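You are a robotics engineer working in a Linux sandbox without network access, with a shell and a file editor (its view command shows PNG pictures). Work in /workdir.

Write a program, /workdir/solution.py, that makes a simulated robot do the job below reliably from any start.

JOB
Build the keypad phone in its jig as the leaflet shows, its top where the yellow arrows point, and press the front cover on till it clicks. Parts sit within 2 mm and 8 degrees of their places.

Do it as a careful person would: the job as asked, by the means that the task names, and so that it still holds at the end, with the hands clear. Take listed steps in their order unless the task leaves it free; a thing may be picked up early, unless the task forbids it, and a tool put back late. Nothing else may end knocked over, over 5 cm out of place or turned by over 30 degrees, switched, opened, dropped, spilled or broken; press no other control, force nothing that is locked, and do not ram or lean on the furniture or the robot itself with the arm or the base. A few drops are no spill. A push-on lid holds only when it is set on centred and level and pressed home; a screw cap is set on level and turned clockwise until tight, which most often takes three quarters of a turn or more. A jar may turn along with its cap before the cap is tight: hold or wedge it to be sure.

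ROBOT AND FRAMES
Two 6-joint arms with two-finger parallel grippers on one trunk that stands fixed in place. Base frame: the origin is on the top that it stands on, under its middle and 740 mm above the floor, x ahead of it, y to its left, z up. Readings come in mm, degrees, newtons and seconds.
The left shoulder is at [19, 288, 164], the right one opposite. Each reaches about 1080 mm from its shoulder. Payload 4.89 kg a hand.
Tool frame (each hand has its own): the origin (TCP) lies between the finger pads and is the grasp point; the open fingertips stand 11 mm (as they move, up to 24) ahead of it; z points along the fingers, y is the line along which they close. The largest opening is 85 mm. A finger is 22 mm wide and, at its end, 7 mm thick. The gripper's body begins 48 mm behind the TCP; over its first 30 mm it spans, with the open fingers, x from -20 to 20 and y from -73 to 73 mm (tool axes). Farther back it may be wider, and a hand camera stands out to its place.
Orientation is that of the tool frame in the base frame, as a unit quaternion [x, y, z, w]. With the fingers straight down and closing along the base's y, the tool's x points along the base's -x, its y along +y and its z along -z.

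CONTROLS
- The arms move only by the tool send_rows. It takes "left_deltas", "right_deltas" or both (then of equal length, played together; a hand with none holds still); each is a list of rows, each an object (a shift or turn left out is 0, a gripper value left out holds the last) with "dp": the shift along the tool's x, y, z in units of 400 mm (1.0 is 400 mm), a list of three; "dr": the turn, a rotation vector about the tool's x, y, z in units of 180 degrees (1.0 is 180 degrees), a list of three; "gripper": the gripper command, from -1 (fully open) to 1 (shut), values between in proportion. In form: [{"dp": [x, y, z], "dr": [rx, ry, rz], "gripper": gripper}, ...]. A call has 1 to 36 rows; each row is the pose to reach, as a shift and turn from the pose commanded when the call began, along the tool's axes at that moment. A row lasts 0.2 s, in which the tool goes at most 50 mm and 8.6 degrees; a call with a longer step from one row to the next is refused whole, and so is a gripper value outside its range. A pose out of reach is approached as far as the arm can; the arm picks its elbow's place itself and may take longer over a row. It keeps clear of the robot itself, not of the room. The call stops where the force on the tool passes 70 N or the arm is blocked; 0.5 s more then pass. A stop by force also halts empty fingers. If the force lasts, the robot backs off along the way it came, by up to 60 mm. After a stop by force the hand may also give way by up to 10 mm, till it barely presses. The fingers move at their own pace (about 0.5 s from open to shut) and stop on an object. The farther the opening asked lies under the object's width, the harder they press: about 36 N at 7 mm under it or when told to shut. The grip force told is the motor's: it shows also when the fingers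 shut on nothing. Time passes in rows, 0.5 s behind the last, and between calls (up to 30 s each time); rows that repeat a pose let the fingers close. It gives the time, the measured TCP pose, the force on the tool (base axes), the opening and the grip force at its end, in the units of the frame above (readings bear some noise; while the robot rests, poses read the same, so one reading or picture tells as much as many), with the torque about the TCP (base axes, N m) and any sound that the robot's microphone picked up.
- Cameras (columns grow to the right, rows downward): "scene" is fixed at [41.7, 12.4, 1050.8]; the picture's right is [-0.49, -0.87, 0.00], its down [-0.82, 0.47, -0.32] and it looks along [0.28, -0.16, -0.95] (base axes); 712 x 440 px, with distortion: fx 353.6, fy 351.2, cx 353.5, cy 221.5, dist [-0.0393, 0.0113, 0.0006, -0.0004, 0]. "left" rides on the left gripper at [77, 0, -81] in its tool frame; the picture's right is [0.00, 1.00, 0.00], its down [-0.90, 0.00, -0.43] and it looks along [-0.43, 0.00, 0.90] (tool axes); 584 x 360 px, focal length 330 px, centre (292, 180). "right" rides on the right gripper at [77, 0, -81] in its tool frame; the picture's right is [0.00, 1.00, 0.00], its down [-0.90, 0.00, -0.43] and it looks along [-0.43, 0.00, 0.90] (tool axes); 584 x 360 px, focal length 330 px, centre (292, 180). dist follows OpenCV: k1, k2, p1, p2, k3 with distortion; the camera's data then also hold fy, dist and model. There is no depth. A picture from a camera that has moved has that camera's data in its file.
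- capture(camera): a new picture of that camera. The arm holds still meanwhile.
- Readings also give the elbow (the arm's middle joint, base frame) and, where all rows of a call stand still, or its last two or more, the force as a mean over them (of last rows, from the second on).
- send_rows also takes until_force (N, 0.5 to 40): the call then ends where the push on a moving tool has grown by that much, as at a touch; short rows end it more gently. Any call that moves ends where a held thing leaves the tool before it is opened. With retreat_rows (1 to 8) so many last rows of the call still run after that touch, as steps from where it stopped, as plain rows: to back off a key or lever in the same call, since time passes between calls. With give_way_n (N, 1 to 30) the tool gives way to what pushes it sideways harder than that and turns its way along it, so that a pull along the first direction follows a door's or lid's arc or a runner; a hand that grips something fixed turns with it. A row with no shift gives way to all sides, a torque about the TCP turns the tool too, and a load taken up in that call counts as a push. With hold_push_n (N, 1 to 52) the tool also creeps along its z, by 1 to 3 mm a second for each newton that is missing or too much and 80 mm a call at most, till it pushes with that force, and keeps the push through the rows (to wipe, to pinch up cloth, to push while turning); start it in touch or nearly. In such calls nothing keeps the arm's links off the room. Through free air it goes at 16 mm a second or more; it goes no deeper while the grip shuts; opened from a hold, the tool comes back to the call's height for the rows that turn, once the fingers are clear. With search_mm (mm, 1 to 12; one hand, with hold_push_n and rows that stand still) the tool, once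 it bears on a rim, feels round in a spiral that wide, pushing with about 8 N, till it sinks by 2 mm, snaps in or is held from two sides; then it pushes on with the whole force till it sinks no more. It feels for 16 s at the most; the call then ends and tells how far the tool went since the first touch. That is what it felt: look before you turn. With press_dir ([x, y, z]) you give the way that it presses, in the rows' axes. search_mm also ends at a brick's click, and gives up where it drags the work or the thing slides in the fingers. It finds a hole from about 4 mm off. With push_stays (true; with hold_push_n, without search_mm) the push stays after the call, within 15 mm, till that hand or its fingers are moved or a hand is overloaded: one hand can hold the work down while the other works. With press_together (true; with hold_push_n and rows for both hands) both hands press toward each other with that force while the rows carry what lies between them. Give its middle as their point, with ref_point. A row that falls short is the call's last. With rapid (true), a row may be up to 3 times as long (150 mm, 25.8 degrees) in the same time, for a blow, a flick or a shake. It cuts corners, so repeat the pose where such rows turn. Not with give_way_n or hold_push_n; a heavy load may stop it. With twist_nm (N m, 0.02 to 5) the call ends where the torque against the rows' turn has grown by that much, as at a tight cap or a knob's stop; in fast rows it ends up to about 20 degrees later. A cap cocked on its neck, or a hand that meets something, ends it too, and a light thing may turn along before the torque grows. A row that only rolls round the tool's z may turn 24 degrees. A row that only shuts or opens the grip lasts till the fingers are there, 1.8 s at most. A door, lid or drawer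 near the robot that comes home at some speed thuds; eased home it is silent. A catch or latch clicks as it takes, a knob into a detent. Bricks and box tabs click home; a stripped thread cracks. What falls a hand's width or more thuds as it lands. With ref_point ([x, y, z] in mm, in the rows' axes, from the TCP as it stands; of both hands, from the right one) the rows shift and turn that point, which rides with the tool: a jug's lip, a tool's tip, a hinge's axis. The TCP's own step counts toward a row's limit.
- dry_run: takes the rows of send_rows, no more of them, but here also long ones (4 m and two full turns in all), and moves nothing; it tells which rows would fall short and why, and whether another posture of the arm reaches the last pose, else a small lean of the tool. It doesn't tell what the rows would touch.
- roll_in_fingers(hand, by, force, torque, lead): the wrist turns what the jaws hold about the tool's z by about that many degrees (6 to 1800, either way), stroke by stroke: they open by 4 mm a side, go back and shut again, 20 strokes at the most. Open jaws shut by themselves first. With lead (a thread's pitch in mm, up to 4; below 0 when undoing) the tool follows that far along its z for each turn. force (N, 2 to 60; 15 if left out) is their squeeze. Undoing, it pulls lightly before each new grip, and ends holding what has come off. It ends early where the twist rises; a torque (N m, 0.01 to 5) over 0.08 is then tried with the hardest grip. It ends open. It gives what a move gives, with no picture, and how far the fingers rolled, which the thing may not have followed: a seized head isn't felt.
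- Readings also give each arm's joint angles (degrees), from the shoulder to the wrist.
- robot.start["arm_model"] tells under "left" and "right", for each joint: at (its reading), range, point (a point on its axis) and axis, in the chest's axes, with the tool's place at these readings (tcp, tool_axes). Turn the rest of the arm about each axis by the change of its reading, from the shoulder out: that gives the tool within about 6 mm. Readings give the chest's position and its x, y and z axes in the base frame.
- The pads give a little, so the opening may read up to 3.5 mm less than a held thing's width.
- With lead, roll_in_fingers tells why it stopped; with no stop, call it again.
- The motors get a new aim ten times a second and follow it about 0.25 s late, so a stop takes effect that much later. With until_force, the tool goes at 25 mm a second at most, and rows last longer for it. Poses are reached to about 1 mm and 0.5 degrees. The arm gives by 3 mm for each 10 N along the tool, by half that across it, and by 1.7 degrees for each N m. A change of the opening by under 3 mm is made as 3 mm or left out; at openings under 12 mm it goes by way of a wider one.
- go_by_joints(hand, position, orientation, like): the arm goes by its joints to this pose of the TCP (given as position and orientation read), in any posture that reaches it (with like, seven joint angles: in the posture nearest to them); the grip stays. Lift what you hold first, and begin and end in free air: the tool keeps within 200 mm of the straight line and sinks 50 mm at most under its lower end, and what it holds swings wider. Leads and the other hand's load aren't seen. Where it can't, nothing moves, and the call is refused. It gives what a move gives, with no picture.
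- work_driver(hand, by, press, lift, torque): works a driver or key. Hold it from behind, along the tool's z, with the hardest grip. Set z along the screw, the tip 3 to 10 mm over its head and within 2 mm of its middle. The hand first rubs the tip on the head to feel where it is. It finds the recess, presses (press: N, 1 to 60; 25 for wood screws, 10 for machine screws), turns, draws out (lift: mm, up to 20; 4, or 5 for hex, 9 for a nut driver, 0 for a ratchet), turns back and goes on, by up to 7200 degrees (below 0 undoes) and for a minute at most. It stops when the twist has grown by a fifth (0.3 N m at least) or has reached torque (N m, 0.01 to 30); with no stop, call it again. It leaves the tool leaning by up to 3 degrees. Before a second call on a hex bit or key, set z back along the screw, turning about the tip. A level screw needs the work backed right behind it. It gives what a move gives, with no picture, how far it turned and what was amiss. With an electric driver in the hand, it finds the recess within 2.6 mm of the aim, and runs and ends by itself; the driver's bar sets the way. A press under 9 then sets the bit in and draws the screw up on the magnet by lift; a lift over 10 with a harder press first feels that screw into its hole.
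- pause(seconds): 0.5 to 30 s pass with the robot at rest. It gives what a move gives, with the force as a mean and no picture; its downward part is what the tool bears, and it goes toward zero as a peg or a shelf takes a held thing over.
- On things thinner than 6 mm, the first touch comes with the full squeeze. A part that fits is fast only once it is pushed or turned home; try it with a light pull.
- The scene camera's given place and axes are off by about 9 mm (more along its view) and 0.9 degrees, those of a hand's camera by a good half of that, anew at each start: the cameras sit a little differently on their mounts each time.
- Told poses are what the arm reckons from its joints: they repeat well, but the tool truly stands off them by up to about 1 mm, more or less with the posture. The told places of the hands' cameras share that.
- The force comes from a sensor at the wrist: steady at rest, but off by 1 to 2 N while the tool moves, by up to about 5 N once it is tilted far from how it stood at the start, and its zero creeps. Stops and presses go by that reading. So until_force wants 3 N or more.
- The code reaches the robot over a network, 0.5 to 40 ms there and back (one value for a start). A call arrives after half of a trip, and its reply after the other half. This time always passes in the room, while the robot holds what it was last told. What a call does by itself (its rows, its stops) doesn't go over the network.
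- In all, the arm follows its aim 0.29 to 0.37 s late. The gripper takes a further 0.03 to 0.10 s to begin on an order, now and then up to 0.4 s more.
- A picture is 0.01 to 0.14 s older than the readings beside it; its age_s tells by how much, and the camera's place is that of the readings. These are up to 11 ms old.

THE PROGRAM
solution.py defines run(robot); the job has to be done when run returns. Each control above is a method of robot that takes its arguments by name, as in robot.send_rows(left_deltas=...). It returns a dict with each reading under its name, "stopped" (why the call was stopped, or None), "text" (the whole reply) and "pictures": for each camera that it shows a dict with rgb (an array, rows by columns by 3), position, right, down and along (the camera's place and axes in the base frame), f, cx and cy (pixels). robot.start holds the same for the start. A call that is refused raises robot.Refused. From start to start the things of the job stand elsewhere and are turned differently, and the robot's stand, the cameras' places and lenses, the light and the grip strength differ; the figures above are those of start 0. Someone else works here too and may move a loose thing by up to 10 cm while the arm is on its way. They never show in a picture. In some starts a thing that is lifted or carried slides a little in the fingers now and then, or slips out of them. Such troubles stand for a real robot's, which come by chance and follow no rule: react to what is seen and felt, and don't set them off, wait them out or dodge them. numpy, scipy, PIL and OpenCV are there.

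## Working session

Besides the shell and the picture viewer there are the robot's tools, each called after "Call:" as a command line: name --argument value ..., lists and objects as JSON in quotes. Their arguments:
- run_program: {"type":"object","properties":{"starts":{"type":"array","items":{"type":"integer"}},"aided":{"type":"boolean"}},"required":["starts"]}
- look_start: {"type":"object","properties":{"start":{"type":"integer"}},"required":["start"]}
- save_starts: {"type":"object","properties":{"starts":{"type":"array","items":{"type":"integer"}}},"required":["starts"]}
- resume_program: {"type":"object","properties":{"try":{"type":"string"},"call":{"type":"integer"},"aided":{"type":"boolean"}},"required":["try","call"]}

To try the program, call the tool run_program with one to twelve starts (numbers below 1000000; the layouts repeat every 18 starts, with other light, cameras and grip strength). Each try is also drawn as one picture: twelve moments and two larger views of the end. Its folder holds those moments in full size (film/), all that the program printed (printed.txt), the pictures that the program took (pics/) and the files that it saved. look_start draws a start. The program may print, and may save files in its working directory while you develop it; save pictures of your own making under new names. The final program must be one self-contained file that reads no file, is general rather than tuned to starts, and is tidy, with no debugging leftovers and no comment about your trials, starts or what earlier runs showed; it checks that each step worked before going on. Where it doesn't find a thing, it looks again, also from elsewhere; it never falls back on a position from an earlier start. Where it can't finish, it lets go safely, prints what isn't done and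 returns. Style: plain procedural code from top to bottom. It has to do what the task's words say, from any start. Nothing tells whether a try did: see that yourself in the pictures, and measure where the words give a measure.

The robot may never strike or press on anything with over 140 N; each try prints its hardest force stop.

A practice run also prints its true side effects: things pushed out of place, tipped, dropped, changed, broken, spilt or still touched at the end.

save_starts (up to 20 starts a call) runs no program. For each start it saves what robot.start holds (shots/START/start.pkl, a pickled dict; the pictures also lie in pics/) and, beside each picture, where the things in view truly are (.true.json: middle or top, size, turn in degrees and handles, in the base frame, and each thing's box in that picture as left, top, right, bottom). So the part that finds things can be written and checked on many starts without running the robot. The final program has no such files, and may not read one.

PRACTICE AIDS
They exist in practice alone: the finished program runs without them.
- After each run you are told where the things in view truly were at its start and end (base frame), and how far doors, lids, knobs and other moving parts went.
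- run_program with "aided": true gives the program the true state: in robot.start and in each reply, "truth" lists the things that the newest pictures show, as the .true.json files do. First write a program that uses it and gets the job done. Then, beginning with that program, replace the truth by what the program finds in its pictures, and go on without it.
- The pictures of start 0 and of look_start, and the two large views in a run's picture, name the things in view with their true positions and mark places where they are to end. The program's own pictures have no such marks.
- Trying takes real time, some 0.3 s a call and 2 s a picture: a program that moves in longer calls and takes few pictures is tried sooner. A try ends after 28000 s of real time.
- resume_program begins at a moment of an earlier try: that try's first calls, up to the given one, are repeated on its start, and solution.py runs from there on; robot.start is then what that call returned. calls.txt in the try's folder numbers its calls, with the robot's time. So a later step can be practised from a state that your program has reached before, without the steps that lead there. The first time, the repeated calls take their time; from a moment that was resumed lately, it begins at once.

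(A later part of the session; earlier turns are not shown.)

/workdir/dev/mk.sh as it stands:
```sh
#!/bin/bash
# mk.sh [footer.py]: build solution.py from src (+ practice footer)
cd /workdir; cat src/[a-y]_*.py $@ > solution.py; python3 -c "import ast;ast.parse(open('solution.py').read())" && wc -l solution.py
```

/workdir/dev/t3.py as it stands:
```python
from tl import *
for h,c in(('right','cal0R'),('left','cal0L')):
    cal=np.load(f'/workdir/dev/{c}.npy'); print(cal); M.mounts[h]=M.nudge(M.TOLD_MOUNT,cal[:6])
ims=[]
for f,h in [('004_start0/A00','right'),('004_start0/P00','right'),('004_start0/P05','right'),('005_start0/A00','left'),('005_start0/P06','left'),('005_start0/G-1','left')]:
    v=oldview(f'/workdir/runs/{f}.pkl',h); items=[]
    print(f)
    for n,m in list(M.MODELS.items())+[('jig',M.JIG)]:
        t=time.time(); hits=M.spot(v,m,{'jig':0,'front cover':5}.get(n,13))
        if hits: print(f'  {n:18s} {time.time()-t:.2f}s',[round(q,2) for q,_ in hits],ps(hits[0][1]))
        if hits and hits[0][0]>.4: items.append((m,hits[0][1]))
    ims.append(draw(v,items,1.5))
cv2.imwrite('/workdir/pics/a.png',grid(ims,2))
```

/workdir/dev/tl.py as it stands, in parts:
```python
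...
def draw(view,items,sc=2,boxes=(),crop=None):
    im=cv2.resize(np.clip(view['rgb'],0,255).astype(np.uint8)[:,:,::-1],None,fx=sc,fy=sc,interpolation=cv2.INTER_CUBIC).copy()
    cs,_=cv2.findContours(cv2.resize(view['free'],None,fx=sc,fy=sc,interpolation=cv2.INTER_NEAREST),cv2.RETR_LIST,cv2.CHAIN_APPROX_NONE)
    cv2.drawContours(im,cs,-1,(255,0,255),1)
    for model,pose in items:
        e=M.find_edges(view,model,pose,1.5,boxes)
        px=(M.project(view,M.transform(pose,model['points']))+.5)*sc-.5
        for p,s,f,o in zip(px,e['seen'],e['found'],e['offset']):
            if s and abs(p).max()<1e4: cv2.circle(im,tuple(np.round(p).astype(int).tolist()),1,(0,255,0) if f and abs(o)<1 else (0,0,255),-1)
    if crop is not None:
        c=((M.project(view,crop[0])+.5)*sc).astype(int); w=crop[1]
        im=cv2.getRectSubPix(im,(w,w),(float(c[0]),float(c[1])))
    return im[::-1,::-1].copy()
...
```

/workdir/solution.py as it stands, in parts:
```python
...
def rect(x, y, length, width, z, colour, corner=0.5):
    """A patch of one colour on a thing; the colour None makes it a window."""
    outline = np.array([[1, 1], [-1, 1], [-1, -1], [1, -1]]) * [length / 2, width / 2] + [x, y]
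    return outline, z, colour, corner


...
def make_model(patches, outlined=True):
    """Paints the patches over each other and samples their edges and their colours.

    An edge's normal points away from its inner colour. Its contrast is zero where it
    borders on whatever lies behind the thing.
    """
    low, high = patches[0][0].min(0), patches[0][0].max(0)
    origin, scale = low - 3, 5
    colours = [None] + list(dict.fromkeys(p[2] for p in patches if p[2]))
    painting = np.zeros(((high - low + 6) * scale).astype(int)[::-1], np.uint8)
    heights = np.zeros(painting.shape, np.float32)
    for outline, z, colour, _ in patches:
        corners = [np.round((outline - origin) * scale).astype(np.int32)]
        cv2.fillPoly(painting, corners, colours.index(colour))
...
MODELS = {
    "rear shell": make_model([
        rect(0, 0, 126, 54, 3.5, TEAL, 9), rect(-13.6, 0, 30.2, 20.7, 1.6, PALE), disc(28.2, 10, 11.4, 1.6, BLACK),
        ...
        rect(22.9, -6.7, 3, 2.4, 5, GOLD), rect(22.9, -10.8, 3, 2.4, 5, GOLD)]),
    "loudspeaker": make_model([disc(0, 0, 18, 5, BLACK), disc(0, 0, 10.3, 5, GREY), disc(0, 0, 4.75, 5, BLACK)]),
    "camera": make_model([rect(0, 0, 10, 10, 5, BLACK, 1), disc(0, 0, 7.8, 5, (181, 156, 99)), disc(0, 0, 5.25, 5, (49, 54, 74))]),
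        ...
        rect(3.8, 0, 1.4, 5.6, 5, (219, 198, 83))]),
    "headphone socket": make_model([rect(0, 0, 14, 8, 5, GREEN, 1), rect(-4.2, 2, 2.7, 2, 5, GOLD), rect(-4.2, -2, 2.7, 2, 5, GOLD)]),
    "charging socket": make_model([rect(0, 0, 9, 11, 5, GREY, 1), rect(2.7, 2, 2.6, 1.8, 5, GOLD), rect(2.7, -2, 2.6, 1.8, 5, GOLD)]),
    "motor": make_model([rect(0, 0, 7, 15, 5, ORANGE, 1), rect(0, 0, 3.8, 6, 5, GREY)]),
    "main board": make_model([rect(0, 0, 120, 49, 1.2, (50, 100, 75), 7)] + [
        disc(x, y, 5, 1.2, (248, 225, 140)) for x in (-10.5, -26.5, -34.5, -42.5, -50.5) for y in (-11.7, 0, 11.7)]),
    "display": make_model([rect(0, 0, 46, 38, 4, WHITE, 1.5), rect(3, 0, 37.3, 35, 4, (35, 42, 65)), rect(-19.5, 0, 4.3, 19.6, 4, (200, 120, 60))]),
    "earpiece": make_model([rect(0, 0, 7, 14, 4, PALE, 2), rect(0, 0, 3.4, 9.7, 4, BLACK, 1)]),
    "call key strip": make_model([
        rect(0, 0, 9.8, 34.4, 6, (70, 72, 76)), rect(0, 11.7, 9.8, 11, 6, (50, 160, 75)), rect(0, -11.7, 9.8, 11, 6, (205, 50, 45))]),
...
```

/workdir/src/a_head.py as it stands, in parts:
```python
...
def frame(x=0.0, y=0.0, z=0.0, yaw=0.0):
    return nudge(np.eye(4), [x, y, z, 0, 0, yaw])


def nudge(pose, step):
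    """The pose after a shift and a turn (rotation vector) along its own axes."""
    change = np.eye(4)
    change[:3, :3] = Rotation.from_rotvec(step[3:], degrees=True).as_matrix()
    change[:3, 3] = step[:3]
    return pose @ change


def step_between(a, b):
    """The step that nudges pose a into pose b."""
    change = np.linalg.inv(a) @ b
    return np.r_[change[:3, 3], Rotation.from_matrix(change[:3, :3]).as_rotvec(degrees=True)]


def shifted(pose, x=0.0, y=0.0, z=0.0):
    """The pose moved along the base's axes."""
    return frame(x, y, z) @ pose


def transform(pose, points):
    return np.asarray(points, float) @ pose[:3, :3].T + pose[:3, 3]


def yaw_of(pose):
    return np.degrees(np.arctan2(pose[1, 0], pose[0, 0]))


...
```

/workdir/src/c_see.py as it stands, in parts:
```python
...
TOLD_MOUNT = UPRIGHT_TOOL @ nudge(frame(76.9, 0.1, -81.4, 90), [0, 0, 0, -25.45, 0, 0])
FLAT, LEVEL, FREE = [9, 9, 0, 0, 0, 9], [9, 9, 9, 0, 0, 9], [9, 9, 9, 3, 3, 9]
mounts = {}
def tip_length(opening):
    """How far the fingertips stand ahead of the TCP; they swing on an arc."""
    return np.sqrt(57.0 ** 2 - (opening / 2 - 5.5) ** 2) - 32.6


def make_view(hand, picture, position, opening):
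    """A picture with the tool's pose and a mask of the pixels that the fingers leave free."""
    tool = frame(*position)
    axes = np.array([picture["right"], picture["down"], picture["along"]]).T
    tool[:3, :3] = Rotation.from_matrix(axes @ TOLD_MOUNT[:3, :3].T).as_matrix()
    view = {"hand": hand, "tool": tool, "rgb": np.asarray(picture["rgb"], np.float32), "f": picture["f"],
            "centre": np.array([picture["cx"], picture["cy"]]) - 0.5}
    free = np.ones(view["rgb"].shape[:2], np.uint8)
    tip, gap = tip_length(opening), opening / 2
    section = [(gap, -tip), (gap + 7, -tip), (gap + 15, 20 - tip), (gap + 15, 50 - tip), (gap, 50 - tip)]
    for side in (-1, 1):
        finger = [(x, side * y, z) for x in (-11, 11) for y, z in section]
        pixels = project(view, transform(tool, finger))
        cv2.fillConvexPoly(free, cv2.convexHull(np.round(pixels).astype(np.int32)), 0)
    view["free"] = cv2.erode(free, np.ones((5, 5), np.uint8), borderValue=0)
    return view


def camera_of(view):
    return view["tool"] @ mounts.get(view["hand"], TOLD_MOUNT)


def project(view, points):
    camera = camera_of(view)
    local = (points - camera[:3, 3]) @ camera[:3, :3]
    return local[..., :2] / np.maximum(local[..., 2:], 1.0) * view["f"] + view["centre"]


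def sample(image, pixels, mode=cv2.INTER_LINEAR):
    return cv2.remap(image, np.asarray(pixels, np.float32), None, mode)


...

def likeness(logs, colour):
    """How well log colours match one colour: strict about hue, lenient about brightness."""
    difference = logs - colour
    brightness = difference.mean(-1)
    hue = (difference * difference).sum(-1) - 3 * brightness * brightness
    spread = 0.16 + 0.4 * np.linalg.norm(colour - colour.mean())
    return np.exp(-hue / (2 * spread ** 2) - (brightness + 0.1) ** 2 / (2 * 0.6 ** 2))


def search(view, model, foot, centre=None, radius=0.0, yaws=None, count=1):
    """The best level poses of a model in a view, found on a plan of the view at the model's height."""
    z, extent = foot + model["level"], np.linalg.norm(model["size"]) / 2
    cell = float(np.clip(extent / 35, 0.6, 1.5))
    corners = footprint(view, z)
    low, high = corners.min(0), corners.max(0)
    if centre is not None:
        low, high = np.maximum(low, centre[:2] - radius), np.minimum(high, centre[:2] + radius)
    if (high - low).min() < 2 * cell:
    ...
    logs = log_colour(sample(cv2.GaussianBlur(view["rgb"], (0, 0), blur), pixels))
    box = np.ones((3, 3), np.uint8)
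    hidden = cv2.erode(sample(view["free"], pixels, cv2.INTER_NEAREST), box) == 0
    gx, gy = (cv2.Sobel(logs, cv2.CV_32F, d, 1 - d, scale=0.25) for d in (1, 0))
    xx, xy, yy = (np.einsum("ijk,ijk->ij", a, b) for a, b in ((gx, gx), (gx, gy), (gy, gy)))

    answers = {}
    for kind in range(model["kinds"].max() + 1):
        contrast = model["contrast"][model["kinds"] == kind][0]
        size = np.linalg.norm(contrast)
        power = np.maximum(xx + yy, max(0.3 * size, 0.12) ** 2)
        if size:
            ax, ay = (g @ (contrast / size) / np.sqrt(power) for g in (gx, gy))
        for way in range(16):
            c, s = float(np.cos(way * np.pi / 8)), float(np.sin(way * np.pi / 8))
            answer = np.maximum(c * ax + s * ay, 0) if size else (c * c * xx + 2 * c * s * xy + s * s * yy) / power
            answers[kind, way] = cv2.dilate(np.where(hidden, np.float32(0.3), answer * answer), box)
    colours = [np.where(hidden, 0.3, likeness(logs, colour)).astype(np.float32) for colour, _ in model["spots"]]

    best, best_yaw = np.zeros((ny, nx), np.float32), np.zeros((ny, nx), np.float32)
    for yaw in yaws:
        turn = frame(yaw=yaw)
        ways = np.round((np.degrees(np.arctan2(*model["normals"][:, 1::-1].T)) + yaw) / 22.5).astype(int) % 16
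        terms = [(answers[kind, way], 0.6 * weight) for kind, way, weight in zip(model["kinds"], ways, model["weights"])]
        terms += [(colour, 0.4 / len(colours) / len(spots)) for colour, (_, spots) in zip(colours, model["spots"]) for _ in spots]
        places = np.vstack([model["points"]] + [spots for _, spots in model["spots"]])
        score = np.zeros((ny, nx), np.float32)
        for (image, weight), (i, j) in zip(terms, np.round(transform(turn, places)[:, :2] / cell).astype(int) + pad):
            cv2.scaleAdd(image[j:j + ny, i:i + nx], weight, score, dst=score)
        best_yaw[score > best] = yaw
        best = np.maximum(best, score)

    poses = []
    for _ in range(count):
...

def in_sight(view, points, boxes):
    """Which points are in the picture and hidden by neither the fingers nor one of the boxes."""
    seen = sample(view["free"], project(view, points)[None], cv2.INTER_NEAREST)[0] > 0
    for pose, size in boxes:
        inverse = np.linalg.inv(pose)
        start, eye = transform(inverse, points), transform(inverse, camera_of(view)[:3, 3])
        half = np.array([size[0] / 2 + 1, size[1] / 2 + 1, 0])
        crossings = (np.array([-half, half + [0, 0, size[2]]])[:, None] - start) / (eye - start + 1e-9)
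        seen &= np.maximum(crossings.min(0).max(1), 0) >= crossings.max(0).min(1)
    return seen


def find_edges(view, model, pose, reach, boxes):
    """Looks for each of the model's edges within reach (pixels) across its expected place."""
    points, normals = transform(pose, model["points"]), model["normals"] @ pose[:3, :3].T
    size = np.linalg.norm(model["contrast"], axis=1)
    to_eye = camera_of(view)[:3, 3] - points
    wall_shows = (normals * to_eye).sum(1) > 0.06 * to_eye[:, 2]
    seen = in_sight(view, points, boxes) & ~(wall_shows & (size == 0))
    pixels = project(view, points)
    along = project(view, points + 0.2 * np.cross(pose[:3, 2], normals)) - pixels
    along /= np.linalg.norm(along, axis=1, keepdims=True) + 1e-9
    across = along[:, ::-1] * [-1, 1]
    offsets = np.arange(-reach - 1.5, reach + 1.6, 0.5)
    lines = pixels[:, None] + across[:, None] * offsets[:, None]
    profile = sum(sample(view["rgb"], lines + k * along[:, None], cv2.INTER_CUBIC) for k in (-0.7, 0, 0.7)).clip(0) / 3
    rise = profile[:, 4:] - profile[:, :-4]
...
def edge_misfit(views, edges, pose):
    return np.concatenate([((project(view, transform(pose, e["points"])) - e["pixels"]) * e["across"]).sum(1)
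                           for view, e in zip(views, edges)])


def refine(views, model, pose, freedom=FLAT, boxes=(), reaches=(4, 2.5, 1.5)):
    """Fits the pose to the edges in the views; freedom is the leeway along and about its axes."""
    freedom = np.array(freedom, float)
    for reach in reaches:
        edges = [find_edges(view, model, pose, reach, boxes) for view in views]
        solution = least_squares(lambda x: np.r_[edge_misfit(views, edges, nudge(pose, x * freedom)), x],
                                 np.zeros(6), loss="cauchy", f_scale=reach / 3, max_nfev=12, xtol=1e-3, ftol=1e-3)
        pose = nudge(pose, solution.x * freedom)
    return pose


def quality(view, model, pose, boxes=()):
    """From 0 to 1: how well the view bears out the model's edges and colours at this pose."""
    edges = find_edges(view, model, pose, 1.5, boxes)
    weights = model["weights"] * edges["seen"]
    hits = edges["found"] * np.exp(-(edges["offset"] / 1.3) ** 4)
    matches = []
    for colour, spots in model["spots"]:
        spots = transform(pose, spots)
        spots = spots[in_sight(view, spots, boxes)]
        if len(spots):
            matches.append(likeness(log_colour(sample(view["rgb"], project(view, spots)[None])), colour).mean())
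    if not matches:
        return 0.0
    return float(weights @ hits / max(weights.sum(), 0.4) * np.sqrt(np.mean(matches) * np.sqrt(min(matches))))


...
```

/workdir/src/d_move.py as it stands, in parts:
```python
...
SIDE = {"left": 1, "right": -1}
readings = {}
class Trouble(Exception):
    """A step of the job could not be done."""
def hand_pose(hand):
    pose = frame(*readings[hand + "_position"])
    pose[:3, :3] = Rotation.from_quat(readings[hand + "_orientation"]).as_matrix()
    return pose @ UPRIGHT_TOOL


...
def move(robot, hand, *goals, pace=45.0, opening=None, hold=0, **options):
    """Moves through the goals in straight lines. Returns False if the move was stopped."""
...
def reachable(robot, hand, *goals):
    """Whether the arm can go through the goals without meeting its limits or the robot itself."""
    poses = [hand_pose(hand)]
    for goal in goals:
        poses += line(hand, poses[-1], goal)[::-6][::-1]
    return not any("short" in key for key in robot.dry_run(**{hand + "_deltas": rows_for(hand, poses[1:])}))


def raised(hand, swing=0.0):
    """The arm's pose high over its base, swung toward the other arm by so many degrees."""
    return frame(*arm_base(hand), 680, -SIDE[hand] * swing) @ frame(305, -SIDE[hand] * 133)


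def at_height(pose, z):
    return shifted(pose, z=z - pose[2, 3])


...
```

View /workdir/pics/a.png

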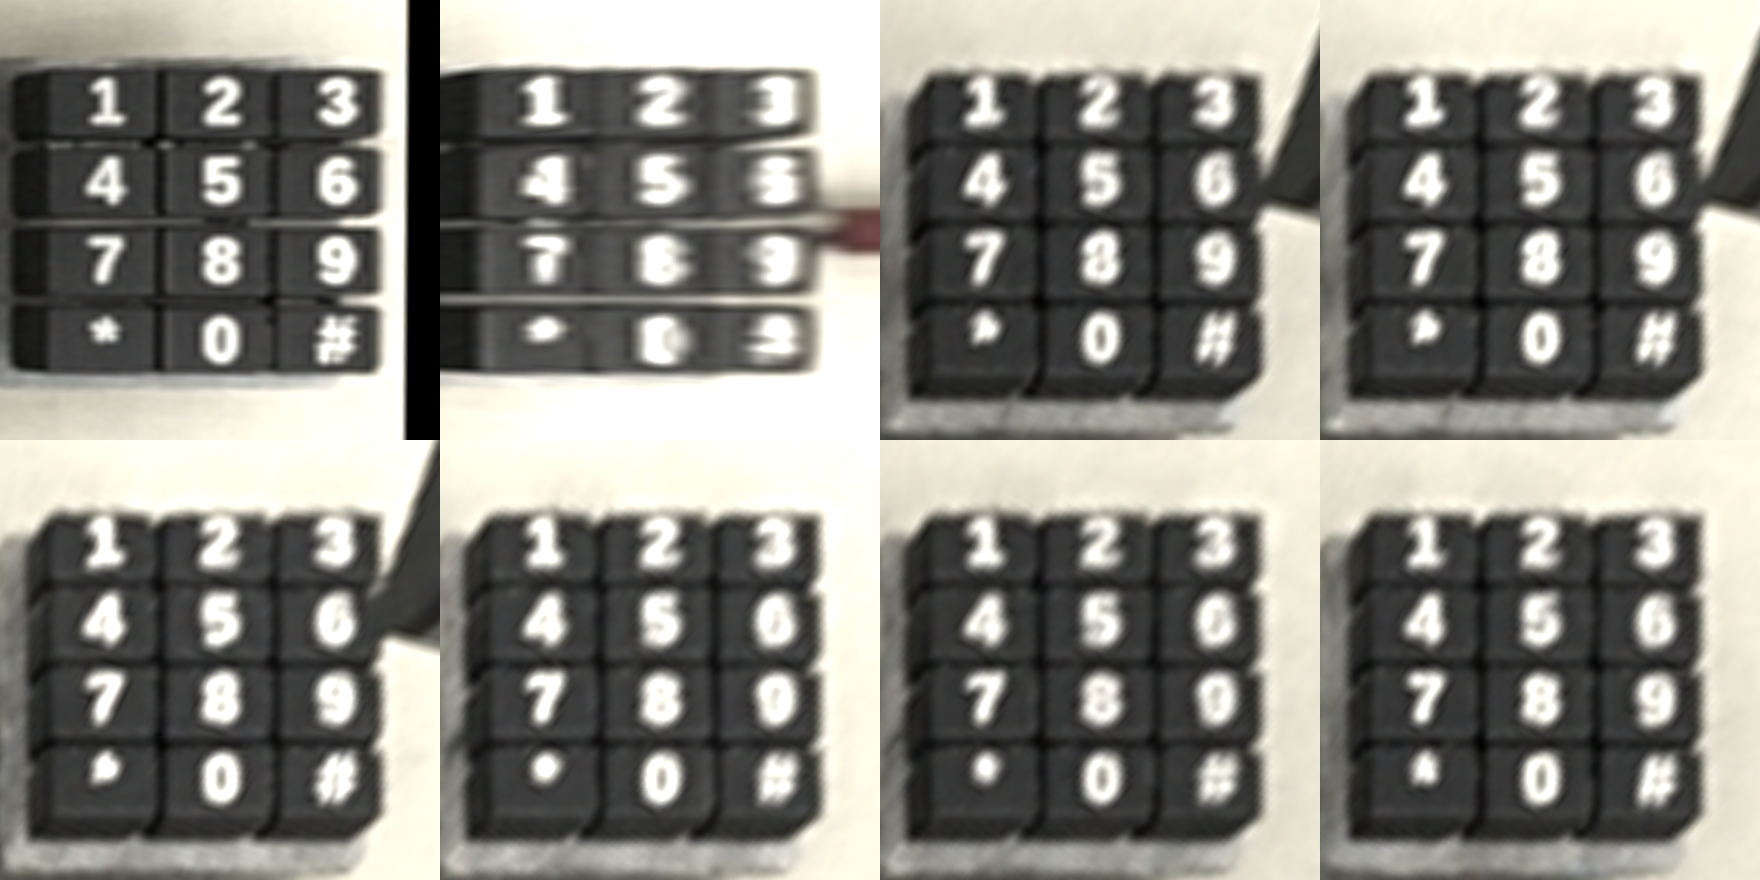

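```bash
cd /workdir/src; cat > b_models.py <<'E'
# ---------------------------------------------------------------- what the things look like

def rect(x, y, length, width, z, colour, corner=0.5):
    """A patch of one colour on a thing; the colour None makes it a window."""
    outline = np.array([[1, 1], [-1, 1], [-1, -1], [1, -1]]) * [length / 2, width / 2] + [x, y]
    return outline, z, colour, corner


def disc(x, y, diameter, z, colour):
    angles = np.radians(np.arange(0, 360, 22.5))
    return np.c_[np.cos(angles), np.sin(angles)] * diameter * 0.51 + [x, y], z, colour, 0.0


def arrow(y, z, colour):
    half = np.array([[19.6, 9.3], [19.6, 3.2], [-45.3, 3.2]])
    return np.vstack([[[48.3, 0]], half, half[::-1] * [1, -1]]) + [0, y], z, colour, 1.2


def log_colour(rgb):
    return np.log(np.asarray(rgb, np.float32) + 15)


def make_model(patches, outlined=True, solid=None):
    """Paints the patches over each other and samples their edges and their colours.

    An edge's normal points away from its inner colour. Its contrast is zero where it
    borders on whatever lies behind the thing. A solid is a box that may hide edges.
    """
    low, high = patches[0][0].min(0), patches[0][0].max(0)
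    origin, scale = low - 3, 10
    colours = list(dict.fromkeys([None] + [patch[2] for patch in patches]))
    painting = np.zeros(((high - low + 6) * scale).astype(int)[::-1], np.uint8)
    heights = np.zeros(painting.shape, np.float32)
    for outline, z, colour, _ in patches:
        corners = [np.round((outline - origin) * scale).astype(np.int32)]
        cv2.fillPoly(painting, corners, colours.index(colour))
        cv2.fillPoly(heights, corners, z)

    edges = []
    for outline, z, colour, corner in patches if outlined else patches[1:]:
        for a, b in zip(outline, np.roll(outline, -1, 0)):
            along = (b - a) / np.linalg.norm(b - a)
            length = np.linalg.norm(b - a) - 2 * corner
            count = max(1, round(1.3 * np.sqrt(length)))
            for t in corner + (np.arange(count) + 0.5) / count * length:
                point, normal = a + t * along, np.array([along[1], -along[0]])
                cells = np.round((point + np.outer([-0.4, 0.4], normal) - origin) * scale).astype(int)
                inner, outer = painting[cells[:, 1], cells[:, 0]].tolist()
                if colours[inner] != colour:
                    continue
                if not inner:
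                    inner, outer, normal = outer, inner, -normal
                contrast = log_colour(colours[outer or inner]) - log_colour(colours[inner])
                if not outer or np.linalg.norm(contrast) > 0.2:
                    edges.append([*point, z, *normal, 0, *contrast, inner * 16 + outer if outer else 0])
    edges = np.array(edges)
    kinds, counts = np.unique(edges[:, 9], return_inverse=True, return_counts=True)[1:]

    spots = []
    for index, colour in enumerate(colours):
        depth = cv2.distanceTransform(((painting == index) & (heights > 0)).astype(np.uint8), cv2.DIST_L2, 5)
        if depth.any():
            rows, columns = np.nonzero(depth >= min(0.7 * depth.max(), (1.2 if colour else 4) * scale))
            chosen = np.linspace(0, len(rows) - 1, 24 if index < 2 else 9).astype(int)
            rows, columns = rows[chosen], columns[chosen]
            places = np.c_[np.c_[columns, rows] / scale + origin, heights[rows, columns]]
            spots.append({"colour": log_colour(colour or colours[1]), "window": not colour, "places": places})
    return {"points": edges[:, :3], "normals": edges[:, 3:6], "contrast": edges[:, 6:9].astype(np.float32),
            "kinds": kinds, "weights": 1 / (counts[kinds] * len(counts)), "spots": spots,
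            "size": high - low, "level": float(np.median(edges[:, 2])), "solid": solid}


BLACK, WHITE, GOLD, TEAL = (32, 33, 35), (224, 228, 234), (228, 192, 105), (48, 150, 165)
GREEN, ORANGE, PALE, GREY = (55, 133, 76), (205, 104, 34), (190, 192, 197), (120, 122, 126)
YELLOW = (215, 170, 25)
BLOCK_TOP = 21.5

JIG = make_model([rect(0, 0, 180, 113, 8.5, (80, 80, 83)), arrow(44, 8.5, YELLOW), arrow(-44, 8.5, YELLOW)]
                 + [disc(x, y, 7.3, 8.7, PALE) for x in (-82, 82) for y in (-49, 49)], False, (136, 62, BLOCK_TOP + 2))
MODELS = {
    "rear shell": make_model([
        rect(0, 0, 126, 54, 3.5, TEAL, 9), rect(-13.6, 0, 30.2, 20.7, 1.6, PALE), disc(28.2, 10, 11.4, 1.6, BLACK),
        rect(30.2, -13, 5.7, 5.7, 1.6, BLACK), rect(53.1, 8, 5.8, 7.6, 1.6, PALE), rect(51.2, -9, 8.3, 4.7, 1.6, GREEN),
        rect(-53.5, 10, 5.7, 6.9, 1.6, PALE), rect(-51.6, -12, 4.6, 9.4, 1.6, ORANGE)]),
    "battery": make_model([
        rect(0, 0, 50, 34, 5, PALE, 2), rect(23, 0, 4, 34, 5, BLACK),
        rect(22.9, -6.7, 3, 2.4, 5, GOLD), rect(22.9, -10.8, 3, 2.4, 5, GOLD)]),
    "loudspeaker": make_model([disc(0, 0, 18, 5, BLACK), disc(0, 0, 10.3, 5, GREY), disc(0, 0, 4.75, 5, BLACK)]),
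    "camera": make_model([rect(0, 0, 10, 10, 5, BLACK, 1), disc(0, 0, 7.8, 5, (181, 156, 99)), disc(0, 0, 5.25, 5, (49, 54, 74))]),
    "torch": make_model([
        rect(0, 0, 9, 12, 5, WHITE, 1), rect(-2.3, 2, 2.5, 1.8, 5, GOLD), rect(-2.3, -2, 2.5, 1.8, 5, GOLD),
        rect(3.8, 0, 1.4, 5.6, 5, (219, 198, 83))]),
    "headphone socket": make_model([rect(0, 0, 14, 8, 5, GREEN, 1), rect(-4.2, 2, 2.7, 2, 5, GOLD), rect(-4.2, -2, 2.7, 2, 5, GOLD)]),
    "charging socket": make_model([rect(0, 0, 9, 11, 5, GREY, 1), rect(2.7, 2, 2.6, 1.8, 5, GOLD), rect(2.7, -2, 2.6, 1.8, 5, GOLD)]),
    "motor": make_model([rect(0, 0, 7, 15, 5, ORANGE, 1), rect(0, 0, 3.8, 6, 5, GREY)]),
    "main board": make_model([rect(0, 0, 120, 49, 1.2, (50, 100, 75), 7)] + [
        disc(x, y, 5, 1.2, (248, 225, 140)) for x in (-10.5, -26.5, -34.5, -42.5, -50.5) for y in (-11.7, 0, 11.7)]),
    "display": make_model([rect(0, 0, 46, 38, 4, WHITE, 1.5), rect(3, 0, 37.3, 35, 4, (35, 42, 65)), rect(-19.5, 0, 4.3, 19.6, 4, (200, 120, 60))]),
    "earpiece": make_model([rect(0, 0, 7, 14, 4, PALE, 2), rect(0, 0, 3.4, 9.7, 4, BLACK, 1)]),
    "call key strip": make_model([
        rect(0, 0, 9.8, 34.4, 6, (70, 72, 76)), rect(0, 11.7, 9.8, 11, 6, (50, 160, 75)), rect(0, -11.7, 9.8, 11, 6, (205, 50, 45))]),
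    "keypad": make_model(
        [rect(0, 0, 30.6, 34.4, 6, (45, 45, 48), 1), rect(-13.6, 11.7, 1.2, 2.4, 6, (44, 44, 47)), rect(-10.9, 11.7, 2.5, 2.5, 6, PALE)]
        + [rect(x, y, 4.6, 3.4, 6, PALE, 1) for x in (-12, -4, 4, 12) for y in (-11.7, 0, 11.7) if (x, y) != (-12, 11.7)]),
    "front cover": make_model([
        rect(0, 0, 126, 54, 10.3, TEAL, 9), rect(54, 0, 1.6, 11.7, 10.3, BLACK), rect(26.1, 0, 35.6, 33.6, 10.3, None, 1),
        rect(-10.6, 0, 12, 36.8, 10.3, None, 1), rect(-38.5, 0, 34, 37, 10.3, None, 1)]),
}


def part(rests_on, seat, height, grip_yaw, grip_at=(0, 0), depth=2.0, alike=360):
    """Where a part goes and how it is held: the jaws close along its y (grip_yaw 0) or its x (90),
    depth below its top. It looks the same after a turn by alike."""
    return {"rests_on": rests_on, "seat": frame(*seat), "height": height, "grip_yaw": grip_yaw,
            "grip_at": grip_at, "depth": depth, "alike": alike}


# In the leaflet's order.
PARTS = {
    "rear shell": part("jig", (0, 0, BLOCK_TOP), 4.6, 0, depth=3.6),
    "battery": part("rear shell", (-13.6, 0, 1.6), 5, 90, depth=2.5),
    "loudspeaker": part("rear shell", (28.2, 10, 1.6), 5, 0, alike=1),
    "camera": part("rear shell", (30.2, -13, 1.6), 5, 90, alike=90),
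    "torch": part("rear shell", (53.1, 8, 1.6), 5, 90, (0, -3)),
    "headphone socket": part("rear shell", (51.2, -9, 1.6), 5, 90, (0, -2)),
    "charging socket": part("rear shell", (-53.5, 10, 1.6), 5, 90),
    "motor": part("rear shell", (-51.6, -12, 1.6), 5, 90, alike=180),
    "main board": part("rear shell", (0, 0, 7.3), 1.2, 0, depth=3.0),
    "display": part("main board", (23.3, 0, 1.2), 4, 0),
    "earpiece": part("main board", (54.3, 0, 1.2), 4, 0, (4.5, 0), alike=180),
    "call key strip": part("main board", (-10.5, 0, 1.2), 6, 0, (-2, 0), depth=3.0),
    "keypad": part("main board", (-38.5, 0, 1.2), 6, 0, (-5, 0), depth=3.0),
    "front cover": part("rear shell", (0, 0, 3.5), 10.3, 0, depth=6.0),
}


E
python3 - <<'E'
s=open('c_see.py').read()
a=s.index('def make_view'); b=s.index('def camera_of')
s=s[:a]+'''def make_view(hand, picture, position, opening):
    """A white-balanced picture with the hand's pose and a mask of the pixels that the fingers leave free."""
    pose = frame(*position)
    axes = np.array([picture["right"], picture["down"], picture["along"]]).T
    pose[:3, :3] = Rotation.from_matrix(axes @ TOLD_MOUNT[:3, :3].T).as_matrix()
    rgb = np.asarray(picture["rgb"], np.float32)
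    logs = log_colour(cv2.resize(rgb, None, fx=0.2, fy=0.2, interpolation=cv2.INTER_AREA)).reshape(-1, 3)
    hues = logs - logs.mean(1, keepdims=True)
    cast = np.median(hues[np.argsort(np.linalg.norm(hues, axis=1))[:len(hues) // 3]], axis=0)
    view = {"hand": hand, "pose": pose, "rgb": (rgb + 15) * np.exp(-cast) - 14, "f": picture["f"],
            "centre": np.array([picture["cx"], picture["cy"]]) - 0.5}
    free = np.ones(rgb.shape[:2], np.uint8)
    tip, gap = tip_length(opening), opening / 2
    section = [(gap, -tip), (gap + 7, -tip), (gap + 15, 20 - tip), (gap + 15, 50 - tip), (gap, 50 - tip)]
    for side in (-1, 1):
        finger = [(x, side * y, z) for x in (-11, 11) for y, z in section]
        pixels = project(view, transform(pose, finger))
        cv2.fillConvexPoly(free, cv2.convexHull(np.round(pixels).astype(np.int32)), 0)
    view["free"] = cv2.erode(free, np.ones((5, 5), np.uint8), borderValue=0)
    return view


'''+s[b:]
s=s.replace('view["tool"] @','view["pose"] @')
a=s.index('def likeness'); b=s.index('def search')
s=s[:a]+'''def likeness(logs, spot, gain=-0.1, leeway=0.6):
    """How well log colours match a model's spot: strict about hue, lenient about saturation and brightness."""
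    difference = logs - spot["colour"]
    brightness = difference @ np.full(3, 1 / 3, np.float32)
    tint = spot["colour"] - spot["colour"].mean()
    saturation = np.linalg.norm(tint) + 1e-6
    paler = (difference @ (tint / saturation)) ** 2
    hue = np.einsum("...k,...k", difference, difference) - 3 * brightness ** 2 - paler
    match = np.exp(-0.5 * (hue / (0.1 + 0.06 * saturation) ** 2 + paler / (0.1 + 0.4 * saturation) ** 2
                           + ((brightness - gain) / leeway) ** 2))
    return 1 - match if spot["window"] else match


'''+s[b:]
s=s.replace('''likeness(logs, colour)).astype(np.float32) for colour, _ in model["spots"]]''','''likeness(logs, spot)).astype(np.float32) for spot in model["spots"]]''')
s=s.replace('''        terms += [(colour, 0.4 / len(colours) / len(spots)) for colour, (_, spots) in zip(colours, model["spots"]) for _ in spots]
        places = np.vstack([model["points"]] + [spots for _, spots in model["spots"]])''','''        for image, spot in zip(colours, model["spots"]):
            terms += [(image, 0.5 / len(colours) / len(spot["places"]))] * len(spot["places"])
        places = np.vstack([model["points"]] + [spot["places"] for spot in model["spots"]])''')
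s=s.replace('0.6 * weight)','0.5 * weight)')
a=s.index('def in_sight'); b=s.index('def find_edges')
s=s[:a]+'''def in_sight(view, model, pose, points):
    """Which of the model's points are in the picture and hidden by neither the fingers nor its solid."""
    seen = sample(view["free"], project(view, transform(pose, points))[None], cv2.INTER_NEAREST)[0] > 0
    if model["solid"]:
        length, width, height = model["solid"]
        bounds = np.array([[-length / 2, -width / 2, 0], [length / 2, width / 2, height]])
        eye = transform(np.linalg.inv(pose), camera_of(view)[:3, 3])
        crossings = (bounds[:, None] - points) / (eye - points + 1e-9)
        seen &= np.maximum(crossings.min(0).max(1), 0) >= crossings.max(0).min(1)
    return seen


'''+s[b:]
s=s.replace('def find_edges(view, model, pose, reach, boxes)','def find_edges(view, model, pose, reach)').replace('in_sight(view, points, boxes) &','in_sight(view, model, pose, model["points"]) &')
s=s.replace('freedom=FLAT, boxes=(), reaches','freedom=FLAT, reaches').replace('pose, reach, boxes) for','pose, reach) for')
a=s.index('def quality')
s=s[:a]+'''def quality(view, model, pose):
    """From 0 to 1: how well the view bears out the model's edges and colours at this pose."""
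    edges = find_edges(view, model, pose, 1.5)
    weights = model["weights"] * edges["seen"]
    hits = edges["found"] * np.exp(-(edges["offset"] / 1.3) ** 4)
    seen = []
    for spot in model["spots"]:
        places = spot["places"][in_sight(view, model, pose, spot["places"])]
        if len(places):
            seen.append((spot, log_colour(sample(view["rgb"], project(view, transform(pose, places))[None]))))
    gains = [np.median(logs - spot["colour"]) for spot, logs in seen if not spot["window"]]
    if len(gains) < 2:
        return 0.0
    gain = np.clip(np.mean(gains), -0.5, 0.3)
    matches = [likeness(logs, spot, gain, 0.4).mean() for spot, logs in seen]
    return float(weights @ hits / max(weights.sum(), 0.4) * np.sqrt(np.mean(matches) * min(matches) ** 0.5))


def sightings(view, model, foot, centre=None, radius=0.0, yaws=None, count=2):
    """The places in a view that look like the model, as (quality, pose), the best first."""
    hits = []
    for pose in search(view, model, foot, centre, radius, yaws, count):
        poses = [refine([view], model, pose @ frame(yaw=turn)) for turn in ((0, 180) if yaws is None else (0,))]
        hits.append(max(((quality(view, model, pose), pose) for pose in poses), key=lambda hit: hit[0]))
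    return sorted(hits, key=lambda hit: -hit[0])


'''
open('c_see.py','w').write(s)
E
cat > e_setup.py <<'E'
# ---------------------------------------------------------------- getting ready

jig_poses = {}
working = {"hand": None}


def use_hand(robot, hand):
    """Brings this hand over the work and swings the other arm out of its way, high over the table."""
    other = "left" if hand == "right" else "right"
    if working["hand"] == hand:
        return
    arc = np.arange(0, 76, 15)
    if working["hand"] is None:
        done = all(move(robot, arm, at_height(hand_pose(arm), 430), raised(arm)) for arm in SIDE)
    else:
        done = (move(robot, other, at_height(hand_pose(other), 130), over_middle(other), raised(other))
                and move(robot, hand, *[raised(hand, swing) for swing in arc[::-1]]))
    if not (done and move(robot, other, *[raised(other, swing) for swing in arc])
            and move(robot, hand, over_middle(hand), opening=85)):
        raise Trouble("the arms could not change places")
    working["hand"] = hand


def over_middle(hand):
    return frame(300, SIDE[hand] * 60, 330)


def look_from(robot, hand, pose):
    """A view from this pose, or None if the arm can't get there."""
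    height = max(pose[2, 3], hand_pose(hand)[2, 3], 65)
    way = at_height(hand_pose(hand), max(hand_pose(hand)[2, 3], 65)), pose
    if reachable(robot, hand, *way) and move(robot, hand, *way, opening=85, hold=2):
        return take_view(robot, hand)
    return None


def find_jig(robot, hand):
    for x, y in ((200, -60), (320, -60), (250, 120), (250, -220)):
        view = look_from(robot, hand, frame(x, y, 240))
        for score, pose in sightings(view, JIG, 0) if view else []:
            if score > 0.4:
                return pose
    raise Trouble("the jig was not found")


def calibrate(robot, hand, jig):
    """Finds how the camera sits on the hand, and the jig's pose, from views of the jig and a touch on its block."""
    views, edges = [], []
    for turn in (0, 90, 180):
        for ahead, aside, z in ((20, -25, 140), (35, 20, 75), (-35, -15, 75)):
            view = look_from(robot, hand, jig @ frame(yaw=-SIDE[hand] * turn) @ frame(ahead, aside, z))
            hits = sightings(view, JIG, 0, jig[:3, 3], 35, yaw_of(jig) + np.arange(-3, 4, 1.5), 1) if view else []
            if hits:
                views.append(view)
                edges.append(find_edges(view, JIG, refine([view], JIG, hits[0][1], FREE), 1.5))
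    if len(views) < 5:
        raise Trouble("the jig could not be seen from enough sides")

    def apply(x):
        mounts[hand] = shifted(nudge(TOLD_MOUNT, [0, 0, 0, *x[2:5]]), x[0], x[1])
        return nudge(jig, x[5:] * [1, 1, 1, 0.1, 0.1, 1])

    x = np.zeros(11)
    for reach in (2.5, 1.5, 1.5):
        x = least_squares(lambda x: np.r_[edge_misfit(views, edges, apply(x)), 0.03 * x], x, loss="soft_l1", f_scale=0.3).x
        edges = [find_edges(view, JIG, apply(x), reach) for view in views]
    jig = apply(x)
    if np.median([quality(view, JIG, jig) for view in views]) < 0.4:
        raise Trouble("the views of the jig do not agree")

    opening = 30
    expected = frame(*jig[:2, 3], jig[2, 3] + BLOCK_TOP + tip_length(opening), yaw_of(jig))
    move(robot, hand, at_height(expected, 80), shifted(expected, z=14), opening=opening, hold=1)
    if move(robot, hand, shifted(expected, z=-14), pace=1.0, until_force=4):
        raise Trouble("the jig's block was not felt")
    error = hand_pose(hand)[2, 3] - expected[2, 3]
    mounts[hand] = shifted(mounts[hand], z=error)
    jig_poses[hand] = shifted(jig, z=error)
    move(robot, hand, at_height(expected, 80))


def survey(robot, hand, side):
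    """Overlapping views of the table on one side (1: left, -1: right) of the jig."""
    jig = jig_poses[hand]
    spots = ((50, 120), (-100, 120), (-90, 230), (50, 230), (50, 330), (-60, 320))
    views = [look_from(robot, hand, frame(jig[0, 3] + x, jig[1, 3] + side * y, 105, side * 90)) for x, y in spots]
    return [view for view in views if view]


E
sed -i '/    height = max(pose\[2, 3\], hand_pose/d' e_setup.py
cat > /workdir/dev/x2.py <<'E'

import pickle
np.set_printoptions(precision=2,suppress=True,linewidth=170)
N=[0]; TAG=['']
def take_view(robot, hand):
    r=robot.capture(camera=hand); pic=r['pictures'][hand]
    pickle.dump({'pic':pic,'hand':hand,'r':{k:v for k,v in readings.items() if k not in('pictures','arm_model','text')},'truth':r.get('truth'),'mount':mounts.get(hand)},open(f'v{N[0]:03d}_{TAG[0]}.pkl','wb')); N[0]+=1
    return make_view(hand,pic,readings[hand+'_position'],readings[hand+'_opening'])
def run(robot):
    readings.update(robot.start); jig=None
    for hand in('left','right'):
        use_hand(robot,hand)
        TAG[0]='jig'
        if jig is None: jig=find_jig(robot,hand)
        TAG[0]='cal'
        calibrate(robot,hand,jig); jig=jig_poses[hand]
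        print(hand,'jig',step_between(np.eye(4),jig),'mount',mounts[hand][:3,3]-TOLD_MOUNT[:3,3],step_between(TOLD_MOUNT,mounts[hand])[3:],N[0])
        TAG[0]='sur'
        print(len(survey(robot,hand,-SIDE[hand])))
E
/workdir/dev/mk.sh dev/x2.py; cd /workdir/dev; sed -i 's/M.find_edges(view,model,pose,1.5,boxes)/M.find_edges(view,model,pose,1.5)/' tl.py; sed -i 's/M.spot(/M.sightings(/' t3.py; python3 t3.py | awk '{ if ($0 ~ /\[0\.[3-9]/ || $0 !~ /\[/) print }'
```

```text
600 solution.py
004_start0/A00
  rear shell         0.33s [0.83, 0.09] [262.45  45.61  13.     6.91   0.  ]
  battery            0.23s [0.87, 0.25] [212.53 210.95  13.     7.47   0.  ]
  camera             0.21s [0.53, 0.09] [279.6  198.99  13.    91.5    0.  ]
  torch              0.17s [0.68, 0.1] [351.93 101.69  13.     6.87   0.  ]
  headphone socket   0.14s [0.85, 0.48] [345.55 151.17  13.     4.64   0.  ]
  charging socket    0.13s [0.45, 0.12] [233.85 205.33  13.     4.39   0.  ]
  motor              0.14s [0.78, 0.22] [ 333.62  251.03   13.   -175.72    0.  ]
  main board         0.35s [0.82, 0.7] [253.18 125.06  13.     6.81   0.  ]
  earpiece           0.13s [0.4, 0.34] [ 237.23  198.16   13.   -167.44    0.  ]
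004_start0/P00
  battery            0.14s [0.87, 0.04] [212.54 210.05  13.     6.7    0.  ]
  loudspeaker        0.21s [0.91, 0.15] [274.46 242.87  13.   -29.81   0.  ]
  camera             0.13s [0.63, 0.16] [279.75 198.1   13.    96.92   0.  ]
  charging socket    0.09s [0.48, 0.2] [233.82 203.85  13.     6.71   0.  ]
  main board         0.23s [0.83, 0.68] [253.14 124.43  13.     7.04   0.  ]
004_start0/P05
  loudspeaker        0.19s [0.95, 0.07] [274.05 243.16  13.    52.25   0.  ]
  headphone socket   0.08s [0.93, 0.33] [345.69 150.92  13.     9.35   0.  ]
  charging socket    0.07s [0.68, 0.57] [339.24 200.74  13.     0.83   0.  ]
  motor              0.08s [0.95, 0.15] [ 333.64  250.3    13.   -173.78    0.  ]
  earpiece           0.08s [0.32, 0.29] [267.22 244.53  13.   -13.95   0.  ]
005_start0/A00
  rear shell         0.25s [0.82, 0.31] [262.32  45.43  13.     7.51   0.  ]
  battery            0.19s [0.93, 0.29] [211.69 209.89  13.     7.21   0.  ]
  loudspeaker        0.33s [0.95, 0.06] [ 273.23  243.13   13.   -119.08    0.  ]
  camera             0.19s [0.64, 0.19] [278.8  198.21  13.    11.25   0.  ]
  torch              0.16s [0.63, 0.23] [350.67 101.8   13.     8.32   0.  ]
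  headphone socket   0.14s [0.86, 0.54] [344.7  150.99  13.     4.61   0.  ]
  charging socket    0.12s [0.66, 0.36] [233.05 203.85  13.     5.93   0.  ]
  main board         0.27s [0.76, 0.45] [252.82 124.39  13.     7.3    0.  ]
  earpiece           0.12s [0.39, 0.37] [234.44 212.42  13.     8.54   0.  ]
  front cover        0.19s [0.31, 0.2] [248.91  18.2    5.    88.22   0.  ]
005_start0/P06
  loudspeaker        0.45s [0.36, 0.3] [ 304.5  -336.28   13.    178.71    0.  ]
  display            0.35s [0.81, 0.17] [ 244.47 -348.97   13.     -3.27    0.  ]
  earpiece           0.18s [0.74, 0.64] [ 314.53 -413.65   13.    177.79    0.  ]
  call key strip     0.40s [0.79, 0.47] [ 240.7  -410.58   13.     -2.37    0.  ]
  keypad             0.57s [0.76, 0.16] [ 319.09 -353.77   13.     -3.28    0.  ]
  front cover        0.24s [0.39, 0.17] [ 311.29 -296.14    5.    -90.      0.  ]
005_start0/G-1
  jig                0.33s [0.6] [ 321.26 -100.36    0.      0.34    0.  ]
```

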